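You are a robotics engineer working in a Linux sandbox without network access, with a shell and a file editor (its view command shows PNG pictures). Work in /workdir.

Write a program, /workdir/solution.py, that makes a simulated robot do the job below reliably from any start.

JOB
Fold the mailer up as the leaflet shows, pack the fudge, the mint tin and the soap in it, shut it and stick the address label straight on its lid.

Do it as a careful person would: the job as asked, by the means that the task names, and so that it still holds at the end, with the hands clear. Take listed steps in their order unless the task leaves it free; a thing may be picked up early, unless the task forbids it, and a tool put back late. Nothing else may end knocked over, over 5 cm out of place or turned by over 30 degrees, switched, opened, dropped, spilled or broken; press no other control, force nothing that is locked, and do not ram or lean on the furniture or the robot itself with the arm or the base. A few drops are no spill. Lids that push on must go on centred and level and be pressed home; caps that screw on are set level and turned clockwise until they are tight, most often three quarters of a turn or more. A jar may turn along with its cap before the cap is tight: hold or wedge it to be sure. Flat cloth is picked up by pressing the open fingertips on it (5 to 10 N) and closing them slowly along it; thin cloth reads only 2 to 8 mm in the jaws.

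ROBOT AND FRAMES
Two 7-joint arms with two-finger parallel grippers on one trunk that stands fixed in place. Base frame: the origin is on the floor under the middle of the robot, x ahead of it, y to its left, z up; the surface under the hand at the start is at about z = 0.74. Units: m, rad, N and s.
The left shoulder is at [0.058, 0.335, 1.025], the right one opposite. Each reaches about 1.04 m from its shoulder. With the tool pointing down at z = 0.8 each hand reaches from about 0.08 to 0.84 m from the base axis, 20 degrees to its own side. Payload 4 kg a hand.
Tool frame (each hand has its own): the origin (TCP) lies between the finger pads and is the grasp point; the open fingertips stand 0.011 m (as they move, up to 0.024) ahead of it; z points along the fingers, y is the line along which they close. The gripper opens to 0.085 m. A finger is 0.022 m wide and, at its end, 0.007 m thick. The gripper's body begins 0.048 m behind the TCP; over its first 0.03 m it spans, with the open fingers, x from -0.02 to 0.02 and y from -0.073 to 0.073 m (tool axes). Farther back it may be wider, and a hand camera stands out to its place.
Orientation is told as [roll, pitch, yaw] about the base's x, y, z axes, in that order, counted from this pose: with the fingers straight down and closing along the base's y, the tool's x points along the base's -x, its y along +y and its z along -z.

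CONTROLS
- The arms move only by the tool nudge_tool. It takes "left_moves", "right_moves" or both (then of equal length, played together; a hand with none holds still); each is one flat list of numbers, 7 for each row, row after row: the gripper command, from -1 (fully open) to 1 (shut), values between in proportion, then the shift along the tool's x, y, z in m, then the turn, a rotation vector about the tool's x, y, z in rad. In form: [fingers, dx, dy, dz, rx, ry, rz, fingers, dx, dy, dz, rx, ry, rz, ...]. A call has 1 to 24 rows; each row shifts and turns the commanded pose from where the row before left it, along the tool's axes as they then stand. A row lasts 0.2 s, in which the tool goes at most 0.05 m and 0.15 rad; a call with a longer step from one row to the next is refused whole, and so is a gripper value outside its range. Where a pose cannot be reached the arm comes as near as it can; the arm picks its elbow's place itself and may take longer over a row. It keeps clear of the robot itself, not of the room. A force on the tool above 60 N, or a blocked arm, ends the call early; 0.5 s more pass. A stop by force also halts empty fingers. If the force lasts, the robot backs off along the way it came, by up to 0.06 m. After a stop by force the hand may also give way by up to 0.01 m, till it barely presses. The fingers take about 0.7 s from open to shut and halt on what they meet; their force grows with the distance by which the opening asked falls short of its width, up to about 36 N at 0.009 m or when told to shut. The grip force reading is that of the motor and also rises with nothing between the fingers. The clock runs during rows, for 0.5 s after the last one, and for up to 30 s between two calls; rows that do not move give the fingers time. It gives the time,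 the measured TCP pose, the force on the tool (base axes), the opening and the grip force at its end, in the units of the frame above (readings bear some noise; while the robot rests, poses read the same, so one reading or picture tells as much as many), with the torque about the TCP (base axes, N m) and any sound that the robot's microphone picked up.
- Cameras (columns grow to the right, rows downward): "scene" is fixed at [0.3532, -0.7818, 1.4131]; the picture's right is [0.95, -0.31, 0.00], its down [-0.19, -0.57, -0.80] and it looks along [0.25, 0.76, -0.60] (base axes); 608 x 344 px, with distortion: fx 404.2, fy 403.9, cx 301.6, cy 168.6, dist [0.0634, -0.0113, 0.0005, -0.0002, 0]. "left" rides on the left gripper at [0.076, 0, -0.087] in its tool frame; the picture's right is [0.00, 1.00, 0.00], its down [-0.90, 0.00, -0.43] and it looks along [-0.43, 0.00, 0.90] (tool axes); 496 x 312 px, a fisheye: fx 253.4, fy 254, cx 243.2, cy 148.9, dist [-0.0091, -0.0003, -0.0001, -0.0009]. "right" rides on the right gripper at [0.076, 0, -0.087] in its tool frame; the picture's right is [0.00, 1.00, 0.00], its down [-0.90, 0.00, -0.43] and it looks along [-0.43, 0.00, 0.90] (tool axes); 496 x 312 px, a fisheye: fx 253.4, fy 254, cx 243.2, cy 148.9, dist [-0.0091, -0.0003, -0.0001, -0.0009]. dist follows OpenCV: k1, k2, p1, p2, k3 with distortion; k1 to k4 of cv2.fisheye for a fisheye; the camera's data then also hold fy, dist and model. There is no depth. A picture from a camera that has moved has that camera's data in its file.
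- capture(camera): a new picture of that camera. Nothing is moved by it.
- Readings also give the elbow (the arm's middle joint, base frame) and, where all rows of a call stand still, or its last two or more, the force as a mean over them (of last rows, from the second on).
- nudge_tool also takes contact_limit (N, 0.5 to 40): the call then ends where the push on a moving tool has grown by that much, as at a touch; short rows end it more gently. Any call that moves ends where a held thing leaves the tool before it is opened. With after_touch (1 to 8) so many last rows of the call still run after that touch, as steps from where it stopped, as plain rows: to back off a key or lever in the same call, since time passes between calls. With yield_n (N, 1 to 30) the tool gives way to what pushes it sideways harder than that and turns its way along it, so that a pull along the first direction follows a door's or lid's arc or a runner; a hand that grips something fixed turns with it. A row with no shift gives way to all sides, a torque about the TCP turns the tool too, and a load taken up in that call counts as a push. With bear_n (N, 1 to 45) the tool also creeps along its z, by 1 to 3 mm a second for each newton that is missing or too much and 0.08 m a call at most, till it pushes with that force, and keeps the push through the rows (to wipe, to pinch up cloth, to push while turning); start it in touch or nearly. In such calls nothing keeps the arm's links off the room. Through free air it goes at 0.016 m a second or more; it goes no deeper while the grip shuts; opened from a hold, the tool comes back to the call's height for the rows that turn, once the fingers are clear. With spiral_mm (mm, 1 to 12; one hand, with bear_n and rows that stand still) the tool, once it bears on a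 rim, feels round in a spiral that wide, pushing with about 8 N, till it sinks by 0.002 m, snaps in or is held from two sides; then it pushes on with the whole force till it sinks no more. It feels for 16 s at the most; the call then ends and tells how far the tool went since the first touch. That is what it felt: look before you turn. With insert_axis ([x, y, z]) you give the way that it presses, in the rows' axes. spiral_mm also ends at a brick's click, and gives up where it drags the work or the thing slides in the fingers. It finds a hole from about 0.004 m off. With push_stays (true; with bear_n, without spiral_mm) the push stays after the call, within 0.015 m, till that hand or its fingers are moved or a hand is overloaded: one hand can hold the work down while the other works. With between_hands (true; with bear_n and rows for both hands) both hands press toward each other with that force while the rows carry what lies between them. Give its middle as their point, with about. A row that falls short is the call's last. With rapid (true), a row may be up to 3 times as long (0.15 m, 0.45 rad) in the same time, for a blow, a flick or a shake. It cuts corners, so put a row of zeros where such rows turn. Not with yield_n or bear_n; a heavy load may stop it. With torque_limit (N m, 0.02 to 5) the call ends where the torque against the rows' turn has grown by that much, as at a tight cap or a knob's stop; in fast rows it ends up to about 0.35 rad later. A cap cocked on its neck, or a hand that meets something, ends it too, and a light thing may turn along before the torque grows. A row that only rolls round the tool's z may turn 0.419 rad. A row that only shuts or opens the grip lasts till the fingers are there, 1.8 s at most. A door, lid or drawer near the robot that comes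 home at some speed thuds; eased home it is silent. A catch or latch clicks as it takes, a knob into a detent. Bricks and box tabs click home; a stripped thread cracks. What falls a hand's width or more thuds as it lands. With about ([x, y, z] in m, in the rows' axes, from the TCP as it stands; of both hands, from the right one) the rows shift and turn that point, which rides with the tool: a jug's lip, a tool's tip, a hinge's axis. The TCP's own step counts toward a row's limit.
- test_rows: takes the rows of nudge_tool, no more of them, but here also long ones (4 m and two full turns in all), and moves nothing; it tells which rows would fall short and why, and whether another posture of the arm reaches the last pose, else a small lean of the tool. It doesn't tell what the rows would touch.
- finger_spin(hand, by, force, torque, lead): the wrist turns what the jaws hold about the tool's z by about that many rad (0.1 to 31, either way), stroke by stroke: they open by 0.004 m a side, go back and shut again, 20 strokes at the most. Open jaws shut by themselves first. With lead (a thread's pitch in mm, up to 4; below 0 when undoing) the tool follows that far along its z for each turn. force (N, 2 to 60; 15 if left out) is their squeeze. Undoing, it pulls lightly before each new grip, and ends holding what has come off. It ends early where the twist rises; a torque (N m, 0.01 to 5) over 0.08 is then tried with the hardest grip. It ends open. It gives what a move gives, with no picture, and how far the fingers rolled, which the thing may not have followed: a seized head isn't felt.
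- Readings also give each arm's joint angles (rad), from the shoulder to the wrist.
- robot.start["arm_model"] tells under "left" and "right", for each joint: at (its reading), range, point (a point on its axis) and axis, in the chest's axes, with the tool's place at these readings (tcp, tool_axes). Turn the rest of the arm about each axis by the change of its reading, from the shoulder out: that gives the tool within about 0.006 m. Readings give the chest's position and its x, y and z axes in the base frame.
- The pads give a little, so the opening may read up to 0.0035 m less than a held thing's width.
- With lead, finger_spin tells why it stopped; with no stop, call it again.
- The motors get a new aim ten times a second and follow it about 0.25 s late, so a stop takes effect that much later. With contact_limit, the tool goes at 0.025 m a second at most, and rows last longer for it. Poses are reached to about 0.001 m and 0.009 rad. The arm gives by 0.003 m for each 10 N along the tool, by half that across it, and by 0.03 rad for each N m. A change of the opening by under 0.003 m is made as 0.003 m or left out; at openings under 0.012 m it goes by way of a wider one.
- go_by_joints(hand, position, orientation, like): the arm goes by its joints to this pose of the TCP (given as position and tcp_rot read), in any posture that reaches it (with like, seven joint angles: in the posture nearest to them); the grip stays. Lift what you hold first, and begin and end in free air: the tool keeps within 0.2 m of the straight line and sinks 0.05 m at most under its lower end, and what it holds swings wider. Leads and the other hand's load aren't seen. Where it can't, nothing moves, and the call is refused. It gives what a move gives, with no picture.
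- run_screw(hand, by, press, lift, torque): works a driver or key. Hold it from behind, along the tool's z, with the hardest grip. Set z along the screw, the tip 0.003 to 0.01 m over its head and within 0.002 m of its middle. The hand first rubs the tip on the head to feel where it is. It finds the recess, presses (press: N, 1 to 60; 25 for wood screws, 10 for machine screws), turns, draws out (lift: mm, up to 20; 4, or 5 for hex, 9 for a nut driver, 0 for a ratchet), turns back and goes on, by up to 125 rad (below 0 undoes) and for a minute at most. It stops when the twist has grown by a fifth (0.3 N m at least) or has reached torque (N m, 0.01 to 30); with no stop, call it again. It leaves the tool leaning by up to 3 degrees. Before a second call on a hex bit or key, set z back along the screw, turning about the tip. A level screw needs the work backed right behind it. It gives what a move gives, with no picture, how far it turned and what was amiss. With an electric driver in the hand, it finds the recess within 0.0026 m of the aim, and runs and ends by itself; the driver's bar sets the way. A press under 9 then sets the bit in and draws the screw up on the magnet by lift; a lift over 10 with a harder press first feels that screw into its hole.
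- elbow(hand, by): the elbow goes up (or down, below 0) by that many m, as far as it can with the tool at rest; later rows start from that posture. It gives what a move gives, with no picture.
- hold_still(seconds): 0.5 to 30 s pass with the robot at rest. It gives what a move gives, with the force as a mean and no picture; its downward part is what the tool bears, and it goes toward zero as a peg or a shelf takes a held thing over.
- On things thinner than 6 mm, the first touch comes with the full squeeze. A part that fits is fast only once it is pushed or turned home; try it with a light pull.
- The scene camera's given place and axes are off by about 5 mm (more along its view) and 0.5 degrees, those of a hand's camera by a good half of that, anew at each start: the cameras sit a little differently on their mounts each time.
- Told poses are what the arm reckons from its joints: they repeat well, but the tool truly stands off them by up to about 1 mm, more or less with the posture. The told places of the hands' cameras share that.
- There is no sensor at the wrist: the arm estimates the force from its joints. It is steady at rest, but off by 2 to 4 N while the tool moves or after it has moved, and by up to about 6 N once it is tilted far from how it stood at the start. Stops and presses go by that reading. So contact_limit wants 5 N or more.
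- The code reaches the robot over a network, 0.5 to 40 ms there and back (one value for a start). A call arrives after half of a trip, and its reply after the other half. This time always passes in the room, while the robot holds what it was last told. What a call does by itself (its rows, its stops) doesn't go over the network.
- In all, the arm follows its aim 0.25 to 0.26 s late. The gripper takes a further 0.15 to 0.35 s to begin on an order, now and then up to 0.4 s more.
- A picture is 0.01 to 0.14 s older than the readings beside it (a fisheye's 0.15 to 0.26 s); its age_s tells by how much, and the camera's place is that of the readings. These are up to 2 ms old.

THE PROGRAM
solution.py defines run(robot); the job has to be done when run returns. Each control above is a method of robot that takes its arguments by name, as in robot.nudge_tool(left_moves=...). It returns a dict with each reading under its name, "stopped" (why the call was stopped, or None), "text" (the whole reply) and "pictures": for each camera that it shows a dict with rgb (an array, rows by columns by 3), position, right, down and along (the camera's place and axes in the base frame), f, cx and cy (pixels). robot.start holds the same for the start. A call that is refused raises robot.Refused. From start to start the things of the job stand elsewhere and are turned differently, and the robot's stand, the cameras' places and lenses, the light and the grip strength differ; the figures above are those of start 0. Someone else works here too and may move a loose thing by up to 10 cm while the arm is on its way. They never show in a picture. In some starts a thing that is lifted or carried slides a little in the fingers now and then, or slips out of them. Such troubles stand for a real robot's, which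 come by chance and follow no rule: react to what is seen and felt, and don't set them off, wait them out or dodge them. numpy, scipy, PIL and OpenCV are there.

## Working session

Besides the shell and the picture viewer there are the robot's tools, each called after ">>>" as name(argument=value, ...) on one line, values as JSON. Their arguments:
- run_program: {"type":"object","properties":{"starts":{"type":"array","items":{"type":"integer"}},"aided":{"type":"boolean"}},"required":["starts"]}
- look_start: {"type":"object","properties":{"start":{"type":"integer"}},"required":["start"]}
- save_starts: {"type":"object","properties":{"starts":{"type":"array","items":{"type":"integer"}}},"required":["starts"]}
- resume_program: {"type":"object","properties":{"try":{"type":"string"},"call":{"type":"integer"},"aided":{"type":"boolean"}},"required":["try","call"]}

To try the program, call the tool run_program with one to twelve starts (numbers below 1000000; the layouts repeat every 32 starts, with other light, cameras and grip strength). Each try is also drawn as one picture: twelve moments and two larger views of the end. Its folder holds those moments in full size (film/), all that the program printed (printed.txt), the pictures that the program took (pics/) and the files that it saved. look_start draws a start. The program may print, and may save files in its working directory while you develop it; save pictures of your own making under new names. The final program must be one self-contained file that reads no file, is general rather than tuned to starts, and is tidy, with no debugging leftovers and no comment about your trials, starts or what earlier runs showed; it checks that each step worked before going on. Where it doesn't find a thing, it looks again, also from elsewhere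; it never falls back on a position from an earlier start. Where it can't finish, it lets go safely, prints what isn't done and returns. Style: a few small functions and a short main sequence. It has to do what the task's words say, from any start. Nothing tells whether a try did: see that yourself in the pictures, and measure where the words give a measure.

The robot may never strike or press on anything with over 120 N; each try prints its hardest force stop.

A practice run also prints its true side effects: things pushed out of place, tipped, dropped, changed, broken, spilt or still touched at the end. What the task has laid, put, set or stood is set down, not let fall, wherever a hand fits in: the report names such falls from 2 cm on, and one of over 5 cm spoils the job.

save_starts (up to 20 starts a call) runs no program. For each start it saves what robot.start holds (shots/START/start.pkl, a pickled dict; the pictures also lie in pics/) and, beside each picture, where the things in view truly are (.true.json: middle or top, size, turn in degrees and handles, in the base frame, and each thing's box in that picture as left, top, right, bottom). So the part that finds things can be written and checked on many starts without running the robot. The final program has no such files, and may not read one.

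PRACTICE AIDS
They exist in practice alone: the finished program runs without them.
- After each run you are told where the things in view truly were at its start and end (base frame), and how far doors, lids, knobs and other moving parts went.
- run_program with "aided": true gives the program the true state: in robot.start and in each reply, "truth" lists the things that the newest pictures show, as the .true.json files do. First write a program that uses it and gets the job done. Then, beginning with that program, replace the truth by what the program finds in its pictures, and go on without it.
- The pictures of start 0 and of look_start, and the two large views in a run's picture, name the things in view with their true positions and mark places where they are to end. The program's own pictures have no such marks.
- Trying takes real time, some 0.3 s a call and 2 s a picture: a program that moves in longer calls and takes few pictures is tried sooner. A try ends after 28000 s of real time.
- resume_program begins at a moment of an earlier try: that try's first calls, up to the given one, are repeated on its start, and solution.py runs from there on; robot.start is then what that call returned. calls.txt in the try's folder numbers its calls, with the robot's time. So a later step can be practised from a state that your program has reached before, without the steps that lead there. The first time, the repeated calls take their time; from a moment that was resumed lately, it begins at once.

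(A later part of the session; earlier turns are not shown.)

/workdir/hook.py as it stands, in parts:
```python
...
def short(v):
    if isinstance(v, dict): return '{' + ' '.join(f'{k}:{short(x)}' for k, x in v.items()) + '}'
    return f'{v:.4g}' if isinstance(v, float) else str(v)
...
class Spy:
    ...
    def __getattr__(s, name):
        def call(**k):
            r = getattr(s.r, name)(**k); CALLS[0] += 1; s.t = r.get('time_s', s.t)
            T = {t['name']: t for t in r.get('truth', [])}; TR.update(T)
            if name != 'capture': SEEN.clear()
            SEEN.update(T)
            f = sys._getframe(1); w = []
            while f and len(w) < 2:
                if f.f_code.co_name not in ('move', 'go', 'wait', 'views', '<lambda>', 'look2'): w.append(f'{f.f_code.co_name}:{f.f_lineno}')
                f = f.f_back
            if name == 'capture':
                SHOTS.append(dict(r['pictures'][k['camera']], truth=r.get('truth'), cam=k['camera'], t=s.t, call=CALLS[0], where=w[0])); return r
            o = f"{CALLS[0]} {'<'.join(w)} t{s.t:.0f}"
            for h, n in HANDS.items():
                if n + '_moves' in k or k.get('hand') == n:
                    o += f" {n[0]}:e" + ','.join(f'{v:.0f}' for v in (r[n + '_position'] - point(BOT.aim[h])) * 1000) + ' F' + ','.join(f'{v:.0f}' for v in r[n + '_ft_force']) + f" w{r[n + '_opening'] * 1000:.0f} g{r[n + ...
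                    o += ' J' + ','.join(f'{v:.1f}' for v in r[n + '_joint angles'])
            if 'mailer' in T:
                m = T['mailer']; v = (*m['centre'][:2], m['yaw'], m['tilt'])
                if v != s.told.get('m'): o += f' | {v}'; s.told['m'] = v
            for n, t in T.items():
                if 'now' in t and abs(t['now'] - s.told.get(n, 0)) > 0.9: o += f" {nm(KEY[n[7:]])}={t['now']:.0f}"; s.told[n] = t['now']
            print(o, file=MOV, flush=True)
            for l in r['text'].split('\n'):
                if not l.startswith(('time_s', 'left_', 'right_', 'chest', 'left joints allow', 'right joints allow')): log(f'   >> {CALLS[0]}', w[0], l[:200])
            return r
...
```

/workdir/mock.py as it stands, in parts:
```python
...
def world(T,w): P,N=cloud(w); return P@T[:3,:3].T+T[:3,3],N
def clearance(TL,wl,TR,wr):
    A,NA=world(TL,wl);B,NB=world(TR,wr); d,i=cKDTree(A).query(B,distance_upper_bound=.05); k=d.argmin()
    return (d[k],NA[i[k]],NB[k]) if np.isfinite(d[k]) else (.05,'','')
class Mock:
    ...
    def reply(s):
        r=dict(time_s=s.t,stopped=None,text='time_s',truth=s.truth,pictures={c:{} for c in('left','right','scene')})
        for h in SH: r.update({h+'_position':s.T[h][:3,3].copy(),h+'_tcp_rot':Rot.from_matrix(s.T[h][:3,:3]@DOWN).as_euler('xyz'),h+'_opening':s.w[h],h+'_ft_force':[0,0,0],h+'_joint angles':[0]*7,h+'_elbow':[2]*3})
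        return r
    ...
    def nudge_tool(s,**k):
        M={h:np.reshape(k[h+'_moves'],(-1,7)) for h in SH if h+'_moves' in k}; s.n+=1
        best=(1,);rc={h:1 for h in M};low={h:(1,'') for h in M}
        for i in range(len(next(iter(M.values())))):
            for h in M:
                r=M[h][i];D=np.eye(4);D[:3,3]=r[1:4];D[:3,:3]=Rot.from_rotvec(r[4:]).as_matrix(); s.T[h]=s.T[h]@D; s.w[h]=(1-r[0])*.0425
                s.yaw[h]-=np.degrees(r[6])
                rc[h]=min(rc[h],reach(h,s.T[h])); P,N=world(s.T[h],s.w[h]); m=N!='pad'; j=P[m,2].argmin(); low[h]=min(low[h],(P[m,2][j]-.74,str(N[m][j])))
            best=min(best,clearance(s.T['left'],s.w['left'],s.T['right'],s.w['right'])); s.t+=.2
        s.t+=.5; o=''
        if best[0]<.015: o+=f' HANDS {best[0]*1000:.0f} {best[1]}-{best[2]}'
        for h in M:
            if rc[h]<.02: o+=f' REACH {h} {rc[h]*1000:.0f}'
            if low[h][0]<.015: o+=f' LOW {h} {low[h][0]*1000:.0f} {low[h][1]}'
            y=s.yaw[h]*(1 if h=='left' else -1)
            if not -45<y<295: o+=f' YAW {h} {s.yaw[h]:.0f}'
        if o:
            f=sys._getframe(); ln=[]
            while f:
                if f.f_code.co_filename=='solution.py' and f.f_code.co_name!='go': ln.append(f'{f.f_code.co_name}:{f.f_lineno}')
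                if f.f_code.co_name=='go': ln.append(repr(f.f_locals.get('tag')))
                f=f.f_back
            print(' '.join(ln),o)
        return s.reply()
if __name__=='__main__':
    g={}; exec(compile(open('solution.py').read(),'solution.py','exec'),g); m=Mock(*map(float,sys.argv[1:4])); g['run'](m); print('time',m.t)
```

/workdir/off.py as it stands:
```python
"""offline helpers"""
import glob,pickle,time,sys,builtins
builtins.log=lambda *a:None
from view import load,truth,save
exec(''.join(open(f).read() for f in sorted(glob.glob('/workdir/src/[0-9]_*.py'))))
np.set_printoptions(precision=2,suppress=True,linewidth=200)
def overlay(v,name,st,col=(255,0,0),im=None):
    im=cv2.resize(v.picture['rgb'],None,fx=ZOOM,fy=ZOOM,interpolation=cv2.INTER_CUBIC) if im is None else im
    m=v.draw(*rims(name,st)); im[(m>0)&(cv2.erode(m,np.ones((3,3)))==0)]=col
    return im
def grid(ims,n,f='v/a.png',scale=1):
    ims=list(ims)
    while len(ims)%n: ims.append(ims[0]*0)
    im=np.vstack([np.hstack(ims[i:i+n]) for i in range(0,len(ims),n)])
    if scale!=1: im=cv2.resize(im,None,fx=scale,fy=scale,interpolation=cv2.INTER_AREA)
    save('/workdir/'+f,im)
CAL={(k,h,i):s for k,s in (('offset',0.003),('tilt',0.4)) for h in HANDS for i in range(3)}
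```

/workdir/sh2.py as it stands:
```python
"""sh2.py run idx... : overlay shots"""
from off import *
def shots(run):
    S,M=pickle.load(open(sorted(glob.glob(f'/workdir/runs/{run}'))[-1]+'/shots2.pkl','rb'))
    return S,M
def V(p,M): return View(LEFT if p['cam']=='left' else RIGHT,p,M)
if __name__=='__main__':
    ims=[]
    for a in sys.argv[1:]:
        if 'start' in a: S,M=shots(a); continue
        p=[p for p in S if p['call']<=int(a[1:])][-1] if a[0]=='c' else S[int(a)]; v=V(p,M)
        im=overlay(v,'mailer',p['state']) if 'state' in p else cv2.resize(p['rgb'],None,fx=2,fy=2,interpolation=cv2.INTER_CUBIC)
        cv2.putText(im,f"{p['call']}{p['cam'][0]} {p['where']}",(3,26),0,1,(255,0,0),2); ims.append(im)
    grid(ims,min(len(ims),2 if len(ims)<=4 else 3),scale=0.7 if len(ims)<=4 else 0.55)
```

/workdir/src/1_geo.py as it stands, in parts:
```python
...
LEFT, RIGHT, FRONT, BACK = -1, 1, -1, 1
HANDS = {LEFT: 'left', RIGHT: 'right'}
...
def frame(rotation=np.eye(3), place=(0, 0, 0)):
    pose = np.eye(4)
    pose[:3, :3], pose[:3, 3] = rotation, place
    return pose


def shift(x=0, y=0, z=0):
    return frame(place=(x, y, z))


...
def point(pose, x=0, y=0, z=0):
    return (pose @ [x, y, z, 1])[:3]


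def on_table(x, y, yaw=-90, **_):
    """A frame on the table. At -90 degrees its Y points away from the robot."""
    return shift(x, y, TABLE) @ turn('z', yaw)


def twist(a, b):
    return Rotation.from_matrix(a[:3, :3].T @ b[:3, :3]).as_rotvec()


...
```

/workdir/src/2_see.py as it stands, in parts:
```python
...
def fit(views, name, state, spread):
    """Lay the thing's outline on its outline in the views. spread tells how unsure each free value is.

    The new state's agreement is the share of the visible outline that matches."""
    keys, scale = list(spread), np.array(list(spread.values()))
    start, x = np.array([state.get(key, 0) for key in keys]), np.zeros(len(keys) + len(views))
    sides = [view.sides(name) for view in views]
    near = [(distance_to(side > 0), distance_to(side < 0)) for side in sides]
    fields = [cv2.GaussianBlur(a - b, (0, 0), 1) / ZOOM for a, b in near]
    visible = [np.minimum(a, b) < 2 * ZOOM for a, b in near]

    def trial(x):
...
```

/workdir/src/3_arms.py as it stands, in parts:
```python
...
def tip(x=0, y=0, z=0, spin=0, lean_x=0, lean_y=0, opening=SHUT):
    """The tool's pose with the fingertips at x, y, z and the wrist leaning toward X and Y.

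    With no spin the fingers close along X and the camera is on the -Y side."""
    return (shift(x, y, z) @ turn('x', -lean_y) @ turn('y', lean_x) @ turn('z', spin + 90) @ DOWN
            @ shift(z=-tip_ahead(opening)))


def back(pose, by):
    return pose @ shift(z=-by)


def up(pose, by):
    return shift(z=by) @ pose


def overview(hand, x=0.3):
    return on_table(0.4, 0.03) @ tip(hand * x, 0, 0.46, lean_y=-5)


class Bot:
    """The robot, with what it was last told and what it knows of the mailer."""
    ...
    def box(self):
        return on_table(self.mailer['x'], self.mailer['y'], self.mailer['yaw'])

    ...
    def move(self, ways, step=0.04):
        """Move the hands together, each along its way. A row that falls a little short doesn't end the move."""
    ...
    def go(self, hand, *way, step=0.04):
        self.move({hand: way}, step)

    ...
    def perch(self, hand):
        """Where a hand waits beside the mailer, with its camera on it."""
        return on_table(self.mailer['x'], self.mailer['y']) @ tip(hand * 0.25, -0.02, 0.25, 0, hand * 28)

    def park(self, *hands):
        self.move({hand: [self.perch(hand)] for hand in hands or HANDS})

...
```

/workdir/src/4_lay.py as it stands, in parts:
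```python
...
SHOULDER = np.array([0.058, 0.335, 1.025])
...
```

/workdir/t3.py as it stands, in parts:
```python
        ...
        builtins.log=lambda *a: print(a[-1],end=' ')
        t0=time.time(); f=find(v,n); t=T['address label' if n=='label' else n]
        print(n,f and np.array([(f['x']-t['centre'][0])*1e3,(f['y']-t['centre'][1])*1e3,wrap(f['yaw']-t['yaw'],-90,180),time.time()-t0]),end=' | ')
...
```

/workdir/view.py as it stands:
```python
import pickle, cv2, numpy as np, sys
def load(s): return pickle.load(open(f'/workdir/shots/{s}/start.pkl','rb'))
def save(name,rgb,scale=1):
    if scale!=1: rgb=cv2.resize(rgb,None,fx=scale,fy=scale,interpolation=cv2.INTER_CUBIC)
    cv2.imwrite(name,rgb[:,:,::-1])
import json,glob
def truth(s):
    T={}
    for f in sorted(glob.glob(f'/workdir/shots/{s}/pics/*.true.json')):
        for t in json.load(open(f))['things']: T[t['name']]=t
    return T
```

```bash
cd /workdir && cat > mock2.py <<'EOF'
"""kinematic dry run with IK for the src/ program"""
from off import *
import mock, builtins
from scipy.optimize import lsq_linear
builtins.mark=lambda *a:None
AM=load(0)['arm_model']
def fk(h,q):
    m=AM[h]; T=shift(z=1.025); P=[];A=[]
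    for a,p,d in zip(np.array(m['axis']),np.array(m['point']),q-np.array(m['at'])):
        P.append(point(T,*p)); A.append(T[:3,:3]@a); R=cv2.Rodrigues(a/norm(a)*d)[0]; T=T@frame(R,p-R@p)
    T=T@frame(np.array(m['tool_axes']).T,m['tcp']); A=np.array(A)
    return T,np.r_[np.cross(A,point(T)-P).T,A.T]
REST={'left':np.array([-.3,.55,-.9,1.5,.45,1.35,2.5]),'right':np.array([.22,.37,-.45,1.4,.16,1.41,2.47])}
def ik(h,q,G):
    lo,hi=np.array(AM[h]['range']).T; W=np.array([1,1,1,.3,.3,.3])
    for i in range(12):
        T,J=fk(h,q); e=np.r_[point(G)-point(T),T[:3,:3]@twist(T,G)]
        if i>1 and norm(e*W)<1e-4: break
        pull=(REST[h]-q)*np.array([1,1,1,1,1,0,0])*(0.02 if i==0 else 0)
        q=q+lsq_linear(np.r_[J*W[:,None],0.02*np.eye(7)],np.r_[e*W,0.02*pull],(np.maximum(lo-q,-.3)-1e-9,np.minimum(hi-q,.3)+1e-9),method='bvls').x
    return q,norm(e[:3]),norm(e[3:])
class M2(mock.Mock):
    def __init__(s,verbose=0):
        s.q={h:REST[h].copy() for h in REST}; s.v=verbose; s.bad=[]
        mock.Mock.__init__(s,0,0,0)
        for h in REST: s.T[h]=fk(h,s.q[h])[0]
        s.start=s.reply()
    def reply(s):
        r=mock.Mock.reply(s); r['text']='heard: click'
        for h in REST: r[h+'_joint angles']=s.q[h]; r[h+'_grip_force']=4; r[h+'_opening']=max(s.w[h],0.002)
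        return r
    def nudge_tool(s,**k):
        M={h:np.reshape(k[h+'_moves'],(-1,7)) for h in REST if h+'_moves' in k}
        best=(1,); short={h:(0,0) for h in M}; low={h:(1,'') for h in M}; mar={h:(9,0) for h in M}
        for i in range(len(next(iter(M.values())))):
            for h in M:
                r=M[h][i]; s.T[h]=s.T[h]@frame(cv2.Rodrigues(r[4:])[0],r[1:4]); s.w[h]=(1-r[0])*.0425
                assert norm(r[1:4])<=.05 and norm(r[4:])<=.15
                s.q[h],a,b=ik(h,s.q[h],s.T[h]); short[h]=max(short[h],(a,b))
                g=np.abs(np.array(AM[h]['range'])-s.q[h][:,None]).min(1); mar[h]=min(mar[h],(g.min(),g.argmin()+1))
                P,N=mock.world(s.T[h],s.w[h]); m=N!='pad'; j=P[m,2].argmin(); low[h]=min(low[h],(P[m,2][j]-.74,str(N[m][j])))
            best=min(best,mock.clearance(s.T['left'],s.w['left'],s.T['right'],s.w['right'])); s.t+=.2
        s.t+=.5; o=''
        if best[0]<.012: o+=f' HANDS {best[0]*1000:.0f} {best[1]}-{best[2]}'
        for h in M:
            if short[h][0]>.0007: o+=f' SHORT {h} {short[h][0]*1000:.0f}mm {short[h][1]:.2f}'
            if mar[h][0]<.05: o+=f' J{mar[h][1]} {h}'
            if low[h][0]<.012: o+=f' LOW {h} {low[h][0]*1000:.0f} {low[h][1]}'
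        if o: s.bad.append(o)
        if (o and s.v>=0) or s.v>0:
            f=sys._getframe(1)
            while f.f_code.co_name in('move','go'): f=f.f_back
            print(f'{f.f_code.co_name}+{f.f_lineno-f.f_code.co_firstlineno}',o,*[h[0]+str(s.q[h].round(1)) for h in M])
        return s.reply()
def fake_look(s,*creases,hands=tuple(HANDS)):
    s.move({h:[s.perch(h)] for h in hands}); s.mailer['agreement']=1; return []
Bot.look=fake_look
def newbot(x,y,yaw=-90,v=0):
    b=Bot(M2(v)); b.mailer=dict(x=x,y=y,yaw=yaw); b.place=on_table(x,y,yaw); b.move({h:[overview(h)] for h in HANDS}); b.park(); return b
if __name__=='__main__':
    b=newbot(*map(float,sys.argv[1:5]))
    for f in sys.argv[5:]: eval(f if '(' in f else f+'(b)')
    print('time',round(b.robot.t))
EOF
time python3 mock2.py .51 .036 -88 0 fold_tray; python3 mock2.py .514 .139 -93 1 "fold_ears(b,LEFT)";  python3 mock2.py .525 .2 -93 0 fold_tray
```

```text
newbot+1  J7 left l[-1.   0.1 -1.1  1.2  0.1  1.8  3.1] r[-0.1  0.  -0.3  1.2  0.   1.8  2.9]
park+1  J7 left J7 right l[-0.9  0.6 -1.1  1.6  0.1  1.2  3.1] r[-0.7  0.5 -0.9  1.6 -0.1  1.1  3.1]
hold+2  J7 left l[-0.1  1.1 -0.8  1.5  0.2  0.6  2.7]
hold+3  LOW left 10 link l[-0.1  1.1 -0.8  1.5  0.2  0.6  2.7]
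lift_edge+7  J7 right r[ 0.6  0.8 -0.4  1.8  0.5  0.7  1.9]
lift_edge+11  HANDS 7 cam-link r[ 0.5  0.8 -0.4  1.6  0.4  0.9  2.1]
let_go+3  LOW left 1 link l[-0.1  1.1 -0.8  1.5  0.2  0.6  2.7]
fake_look+1  J7 left J7 right l[-0.9  0.6 -1.1  1.6  0.1  1.2  3. ] r[-0.7  0.5 -0.9  1.6 -0.1  1.1  3.1]
lift_ear+4  J7 left l[ 0.1  0.7 -0.2  1.4  0.1  1.1 -0.2]
hold+2  J7 right r[ 0.1  1.1 -0.6  1.3  0.1  0.7  2.7]
fake_look+1  J7 right l[-1.   0.9 -1.6  1.6  0.5  1.3  2.6] r[-0.7  0.5 -0.9  1.6 -0.1  1.1  3.1]
raise_back+9  LOW left 8 link l[-0.3  1.4 -0.6  0.9 -0.2  1.4  0.2]
raise_back+11  LOW left 8 link l[-1.   1.6 -1.2  1.8  0.6  0.4  2.4]
raise_back+13  LOW left 11 link l[-0.8  1.6 -1.1  1.5  0.   0.9  1.7]
fake_look+1  J7 right l[-1.   0.9 -1.5  1.6  0.5  1.3  2.7] r[-0.7  0.5 -0.9  1.6 -0.1  1.1  3.1]
hold+2  J7 right r[ 0.5  0.8 -0.3  1.7  0.6  0.6  2. ]
fold_ears+12  J7 left l[-0.7  1.5 -1.6  1.   0.6  1.5  3.1]
fold_ears+13  J7 left l[-0.6  1.2 -0.8  2.1  0.6 -0.3  2.4]
fake_look+1  J7 right l[-1.   0.9 -1.5  1.6  0.4  1.3  2.7] r[-0.7  0.5 -0.9  1.6 -0.1  1.1  3. ]
fold_ears+12  J7 right r[-0.8  0.8 -1.1  2.3 -0.1  0.2  3.1]
fold_ears+13  HANDS 10 link-link J7 right r[-0.3  1.3 -1.1  1.5  0.4  0.8  3.1]
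fold_ears+15  J7 right r[-0.7  1.1 -1.1  1.8  0.3  0.8  3. ]
fold_ears+12  J7 right r[-0.5  1.5 -1.5  0.9  0.6  1.4  3.1]
fold_ears+13  J7 right r[-0.4  1.2 -0.8  2.   0.4 -0.2  2.4]
roll_in+14  J7 left LOW left 10 link l[-1.   1.6 -1.3  1.7  0.5  0.8  3. ]
roll_in+15  J7 left LOW left 10 link l[-1.   1.5 -1.2  1.8  0.5  0.7  3. ]
fake_look+1  J7 left l[-0.9  0.6 -1.1  1.6  0.1  1.2  3. ]
fake_look+1  J7 left l[-0.9  0.6 -1.1  1.6  0.1  1.2  3. ] r[-0.8  0.6 -1.1  1.6  0.1  1.1  2.9]
clamp+5  J7 left l[0.6 0.7 0.1 2.1 1.5 0.2 1.1]
fake_look+1  J7 right r[-0.7  0.5 -0.9  1.6 -0.1  1.1  3.1]
lift_outer+6  J7 right r[ 0.1  0.8 -0.4  1.7  0.4  0.8  2.4]
fake_look+1  J7 right r[-0.7  0.5 -0.9  1.6 -0.1  1.1  3.1]
roll_in+14  J7 right LOW right 10 link r[-0.9  1.5 -1.2  1.7  0.4  0.7  3. ]
roll_in+15  J7 right LOW right 10 link r[-0.8  1.5 -1.2  1.7  0.4  0.6  3. ]
roll_in+16  J7 right r[-0.7  1.4 -1.2  1.8  0.3  0.5  3. ]
roll_in+17  J7 right r[-0.7  1.4 -1.2  1.8  0.3  0.6  3.1]
roll_in+18  J7 right r[-0.7  1.4 -1.2  1.8  0.3  0.5  3. ]
fake_look+1  J7 right r[-0.7  0.5 -0.9  1.6 -0.1  1.1  3. ]
fake_look+1  J7 left J7 right l[-0.9  0.6 -1.1  1.6  0.1  1.2  3. ] r[-0.7  0.5 -0.9  1.6 -0.1  1.1  3.1]
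time 336
newbot+1  J7 left l[-1.   0.1 -1.1  1.2  0.1  1.8  3.1] r[-0.1  0.  -0.3  1.2  0.   1.8  2.9]
park+1  J7 left J7 right l[-1.1  0.8 -1.3  1.4  0.3  1.4  3.1] r[-0.2  0.4 -0.5  1.6 -0.3  1.   3.1]
hold+2  J7 right r[ 0.8  0.9 -0.1  1.3  0.3  0.8  2. ]
hold+3  r[ 0.8  1.  -0.1  1.4  0.3  0.7  2. ]
fold_ears+12  J7 left l[-1.3  1.  -1.2  2.1  0.3  0.7  3.1]
fold_ears+13  J7 left l[-0.7  1.5 -1.4  1.5  0.8  1.2  3. ]
fold_ears+15  J7 left l[-1.1  1.3 -1.4  1.5  0.6  1.3  3. ]
fold_ears+12  SHORT left 10mm 0.03 J6 left l[-0.5  1.8 -2.5  0.7  1.5  2.   3.1]
fold_ears+13  SHORT left 6mm 0.02 J6 left l[-0.9  2.2 -2.   2.   1.7  1.3  1.9]
fold_ears+15  J2 left l[-1.   1.9 -2.   1.4  1.1  1.6  2.7]
park+1  l[-1.   1.3 -2.1  1.4  0.9  1.8  2.5]
fold_ears+18  r[ 0.8  0.8 -0.1  1.3  0.3  1.   2.1]
fake_look+1  l[-1.1  1.3 -2.   1.4  0.9  1.7  2.5] r[-0.3  0.4 -0.6  1.6 -0.3  1.   3. ]
time 46
newbot+1  J7 left l[-1.   0.1 -1.1  1.2  0.1  1.8  3.1] r[-0.1  0.  -0.3  1.2  0.   1.8  2.9]
park+1  J7 left l[-1.1  0.9 -1.4  1.3  0.4  1.5  3.1] r[-0.   0.5 -0.4  1.5 -0.3  1.   2.9]
hold+2  J7 left l[-0.5  1.2 -1.   1.5  0.5  0.9  2.8]
hold+3  LOW left 10 link l[-0.5  1.3 -1.   1.5  0.5  0.9  2.8]
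lift_edge+11  HANDS 7 cam-link r[ 0.8  1.  -0.2  1.   0.2  1.2  2.1]
let_go+3  LOW left 1 link l[-0.5  1.3 -1.   1.5  0.5  0.9  2.8]
fake_look+1  J7 left l[-1.1  0.9 -1.4  1.3  0.4  1.5  3.1] r[-0.2  0.5 -0.7  1.5 -0.1  1.   2.8]
lift_ear+4  J7 left l[-0.3  0.7 -0.3  1.3  0.3  1.1  0.1]
raise_back+8  SHORT left 15mm 0.05 J6 left l[-0.3  1.5 -0.7  0.1  0.1  2.   0.3]
raise_back+9  SHORT left 11mm 0.03 J6 left LOW left 8 link l[-0.3  1.6 -0.8  0.2  0.1  2.   0.3]
raise_back+11  LOW left 8 link l[-1.1  1.7 -1.3  1.4  0.5  1.   2.7]
raise_back+13  LOW left 11 link l[-0.8  1.6 -1.1  1.   0.1  1.4  1.8]
fake_look+1  J7 left l[-1.1  1.  -1.4  1.3  0.5  1.6  3. ] r[-0.2  0.5 -0.7  1.5 -0.2  1.   2.8]
fold_ears+12  J7 left l[-1.4  1.2 -1.3  1.9  0.5  0.9  2.9]
fold_ears+13  J7 left l[-0.8  1.6 -1.6  1.4  0.9  1.5  3. ]
fold_ears+15  J7 left l[-1.1  1.5 -1.6  1.4  0.7  1.5  3. ]
fold_ears+12  SHORT left 30mm 0.11 J6 left l[-0.6  1.8 -2.4  0.7  1.4  2.   3.1]
fold_ears+13  SHORT left 25mm 0.09 J6 left l[-1.   2.2 -2.1  1.8  1.6  1.4  2.1]
fold_ears+15  J2 left l[-1.   1.8 -2.1  1.2  1.1  1.8  2.8]
fold_ears+13  HANDS 10 link-link J7 right r[ 0.1  1.2 -0.8  1.3  0.1  0.7  3. ]
fold_ears+15  J7 right r[-0.3  0.9 -0.9  1.8 -0.1  0.4  2.9]
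fold_ears+12  J7 right r[-0.3  1.4 -1.1  1.1  0.2  1.   3.1]
fold_ears+13  J7 right r[ 0.1  1.2 -0.8  1.8 -0.1 -0.4  2.6]
fake_look+1  J7 left l[-1.1  0.9 -1.4  1.3  0.4  1.5  3.1] r[-0.3  0.6 -0.9  1.5  0.   1.   2.6]
fake_look+1  J7 left l[-1.1  0.9 -1.4  1.3  0.4  1.5  3.1]
lift_edge+7  J7 left l[-0.8  1.  -0.9  1.7  0.9  1.   2.7]
push_over+5  J7 left l[-0.9  1.1 -1.   1.5  0.7  1.   3. ]
push_over+6  J7 left l[-0.8  1.  -1.   1.6  0.6  1.   2.9]
push_over+9  J7 left l[-0.9  0.9 -1.   1.5  0.5  1.1  3. ]
fake_look+1  J7 left l[-1.1  0.9 -1.4  1.3  0.4  1.5  3.1]
lift_outer+6  J7 left l[-0.6  0.9 -0.9  1.7  0.9  1.   2.6]
fake_look+1  J7 left l[-1.1  0.9 -1.4  1.3  0.4  1.5  3.1]
roll_in+14  J7 left LOW left 10 link l[-1.1  1.9 -1.8  1.2  0.9  1.6  3. ]
roll_in+15  J7 left LOW left 10 link l[-1.1  1.8 -1.7  1.4  0.9  1.4  3. ]
fake_look+1  J7 left l[-1.1  1.  -1.4  1.3  0.5  1.6  3. ]
fake_look+1  J7 left l[-1.1  1.  -1.4  1.3  0.4  1.5  3. ] r[-0.3  0.6 -0.9  1.5  0.   1.   2.7]
clamp+5  J7 left l[-0.3  0.7 -0.5  2.2  2.   0.4  1.2]
roll_in+14  J7 right LOW right 10 link r[-0.5  1.4 -1.1  1.8  0.2  0.2  3. ]
roll_in+15  J7 right LOW right 10 link r[-0.4  1.4 -1.1  1.8  0.1  0.1  3. ]
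roll_in+16  J7 right r[-0.3  1.3 -1.1  1.8  0.1  0.1  3. ]
fake_look+1  J7 left l[-1.1  0.9 -1.4  1.3  0.4  1.5  3.1] r[-0.   0.5 -0.4  1.5 -0.3  1.   2.9]
time 336
real	0m4.770s
user	0m4.761s
sys	0m0.128s
```

```bash
cd /workdir && sed -i 's/if mar\[h\]\[0\]<.05:/if mar[h][0]<.1:/; s/g=np.abs(np.array(AM\[h\]\[.range.\])-s.q\[h\]\[:,None\]).min(1);/g=np.abs(np.array(AM[h]["range"])-s.q[h][:,None]).min(1)[:6];/; s/if low\[h\]\[0\]<.012/if low[h][0]<.007/; s/max(s.w\[h\],0.002)/s.w[h]/; s/best\[0\]<.012/best[0]<.006/' mock2.py; grep -h "plan" runs/05*/log.txt | grep -v ==; for a in ".52 .195 -76" ".53 .205 -79" ".51 .185 -73" ".53 .13 -85" ".53 .04 -93" ".51 .02 -87"; do echo "== $a"; python3 mock2.py $a 0 fold_tray; done
```

```text
   plan [304.  736.  282.1 368.5 743.5]
   plan [360.  736.  589.2  39.2 414.2]
   plan [ 408.   640.   626.4 -368.1   30. ]
   plan [ 304.   736.   452.5 -235.2  139.8]
   plan [ 360.   736.   574.3 -183.6  191.4]
   plan [ 408.   640.   626.  -368.3   30. ]
== .52 .195 -76
fold_ears+12  SHORT right 19mm 0.07 r[ 0.1  1.7 -2.6  0.4  1.7  1.8  3.1]
fold_ears+13  SHORT right 17mm 0.06 r[-0.1  2.  -1.9  1.6  2.   1.   1.7]
time 335
== .53 .205 -79
fold_ears+12  SHORT right 12mm 0.04 r[ 0.1  1.7 -2.6  0.3  1.7  1.8  3.1]
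fold_ears+13  SHORT right 11mm 0.04 r[-0.1  2.  -1.9  1.6  2.   0.9  1.5]
time 335
== .51 .185 -73
fold_ears+12  J4 left l[-1.6  0.9 -1.3  2.5  0.5  0.3  2.6]
fold_ears+13  J4 left l[-0.9  1.3 -1.1  1.8  0.6  0.8  3. ]
fold_ears+12  SHORT right 26mm 0.09 r[ 0.1  1.7 -2.6  0.4  1.7  1.8  3.1]
fold_ears+13  SHORT right 23mm 0.08 r[-0.1  2.  -2.   1.6  1.9  1.   1.7]
time 336
== .53 .13 -85
time 334
== .53 .04 -93
raise_back+8  J4 left l[-0.1  1.6 -0.6  0.  -0.1  2.   0.1]
time 333
== .51 .02 -87
time 333
```

View /workdir/v/map1.png

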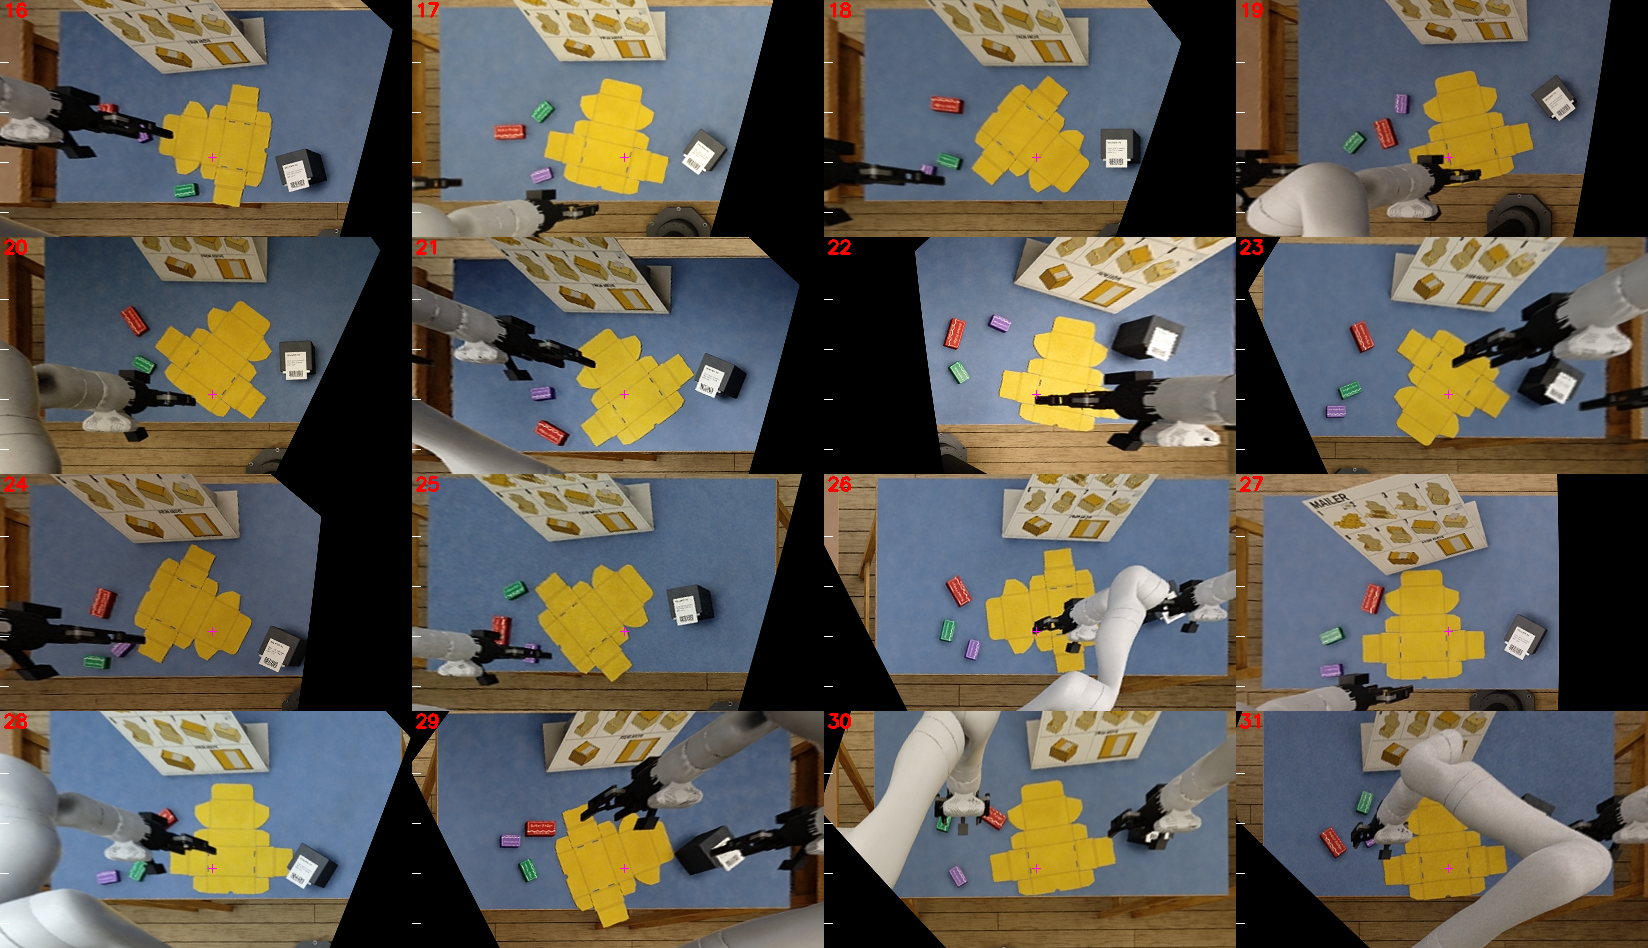

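```bash
cd /workdir && cat > t5.py <<'EOF'
from mock2 import *
for phi in (0,25,40,50):
    o=[]
    for s in range(32):
        t=truth(s)['address label']; L=on_table(*t['centre'][:2],t['yaw'])
        b=newbot(.52,.03,v=-1); g=L@tip(0,-.037,.0758,-90,phi,-40)
        b.go(RIGHT,0.03,up(back(g,.05),.06),back(g,.05),g,up(g,.05),up(g,.11))
        d=norm(point(g,z=-.36)-SHOULDER*[1,-1,1])
        if b.robot.bad: o.append(f'{s}:{d:.2f}'+b.robot.bad[0].replace(' right','').replace(' SHORT',''))
    print(phi,o)
EOF
python3 t5.py
```

```text
0 ['1:0.18 26mm 0.09 J4', '2:0.18 26mm 0.09 J4', '3:0.22 12mm 0.04 J4', '7:0.23 5mm 0.02 J4', '8:0.14 44mm 0.15 J4', '10:0.27 J4', '12:0.26 J4', '13:0.22 9mm 0.03 J4', '16:0.19 23mm 0.08 J4', '18:0.20 19mm 0.07 J4', '21:0.25 J4', '23:0.27 J4', '24:0.21 14mm 0.05 J4', '25:0.25 J4', '27:0.26 1mm 0.00 J4', '28:0.22 8mm 0.03 J4']
25 ['2:0.23 J4', '3:0.14 48mm 0.16 J4', '7:0.17 33mm 0.11 J4', '8:0.27 J4', '10:0.23 J4', '12:0.24 J4', '17:0.18 32mm 0.11 J4', '21:0.22 6mm 0.02 J4', '23:0.17 34mm 0.11 J4', '24:0.09 73mm 0.25 J4', '27:0.14 50mm 0.17 J4', '28:0.15 41mm 0.14 J4']
40 ['3:0.18 28mm 0.09 J4', '7:0.21 12mm 0.04 J4', '17:0.14 53mm 0.17 J4', '19:0.78 28mm 0.08 J4', '23:0.19 24mm 0.08 J4', '24:0.11 61mm 0.21 J4', '27:0.13 50mm 0.17 J4', '28:0.19 21mm 0.07 J4']
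50 ['3:0.23 3mm 0.01 J4', '7:0.26 J4', '17:0.15 41mm 0.14 J4', '19:0.84 57mm 0.17 J4', '23:0.23 3mm 0.01 J4', '24:0.16 37mm 0.13 J4', '27:0.17 29mm 0.10 J4', '28:0.24 J4']
```

```bash
cd /workdir && cat > t5.py <<'EOF'
from mock2 import *
o=[]
for s in range(32):
    t=truth(s)['address label']; L=on_table(*t['centre'][:2],t['yaw'])
    lean,phi=next((l,p) for l in (40,35,30,25,20) for p in (0,15,-15,25,-25,35) if 0.26<norm(point(L@tip(0,-.037,.0758,-90,p,-l),z=-.325)-SHOULDER*[1,-1,1])<.715)
    b=newbot(.52,.03,v=-1); g=L@tip(0,-.037,.0758,-90,phi,-lean)
    b.go(RIGHT,0.03,up(g,.1),up(back(g,.015),.03),back(g,.015),g,up(g,.05),up(g,.11))
    b.go(RIGHT,b.box@tip(.02,.02,.19,-90,phi,-40),b.box@tip(.02,-.034,.082,-90,phi,-50))
    o.append(f'{s}:{lean},{phi}'+''.join(b.robot.bad))
print(o)
EOF
python3 t5.py
```

```text
['0:40,0', '1:40,15 J4 right J4 right', '2:40,-25 J4 right', '3:40,-15', '4:40,0', '5:40,0', '6:40,0', '7:40,-15', '8:40,25 J4 right J4 right', '9:40,0', '10:40,0 J4 right', '11:40,0', '12:40,0 J4 right', '13:40,15', '14:40,0', '15:40,0', '16:40,15 J4 right', '17:40,0', '18:40,25', '19:40,0', '20:40,0', '21:40,-15', '22:40,0', '23:40,0 J4 right', '24:40,-15', '25:40,0 J4 right', '26:40,0', '27:40,0 J4 right', '28:40,-15', '29:40,0', '30:40,0', '31:40,0']
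```

```bash
cd /workdir && python3 - <<'EOF'
from sh2 import *
T=truth(0)
for k,v in T.items():
    if not k.startswith('mailer '): print(v)
ims=[]
for s in range(32):
    S=load(s); 
    im=cv2.imread(f'v/map{s//16}.png')[...,::-1]; h,w=im.shape[0]//4,im.shape[1]//4; i=s%16
    ims.append(im[i//4*h:i//4*h+110,i%4*w+110:i%4*w+350])
grid(ims,6,scale=1.1)
EOF
```

```text
{'name': 'mailer', 'centre': [0.63, -0.033, 0.741], 'size': [0.196, 0.118, 0.003], 'yaw': 138.0, 'tilt': 0, 'foot_top_z': [0.74, 0.743], 'box': [272, 172, 361, 220]}
{'name': 'fudge', 'centre': [0.671, 0.251, 0.748], 'size': [0.11, 0.054, 0.016], 'yaw': -102.0, 'tilt': 0, 'foot_top_z': [0.74, 0.756], 'box': [289, 123, 310, 147]}
{'name': 'mint tin', 'centre': [0.567, 0.365, 0.748], 'size': [0.08, 0.048, 0.016], 'yaw': -136.0, 'tilt': 0, 'foot_top_z': [0.74, 0.756], 'box': [246, 114, 271, 131]}
{'name': 'soap', 'centre': [0.501, 0.246, 0.748], 'size': [0.074, 0.046, 0.016], 'yaw': 88.0, 'tilt': 0, 'foot_top_z': [0.74, 0.756], 'box': [237, 136, 255, 155]}
{'name': 'address label', 'centre': [0.684, -0.423, 0.816], 'size': [0.076, 0.1, 0.0], 'yaw': -108.0, 'tilt': 0, 'foot_top_z': [0.815, 0.816], 'box': [389, 274, 457, 312]}
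```

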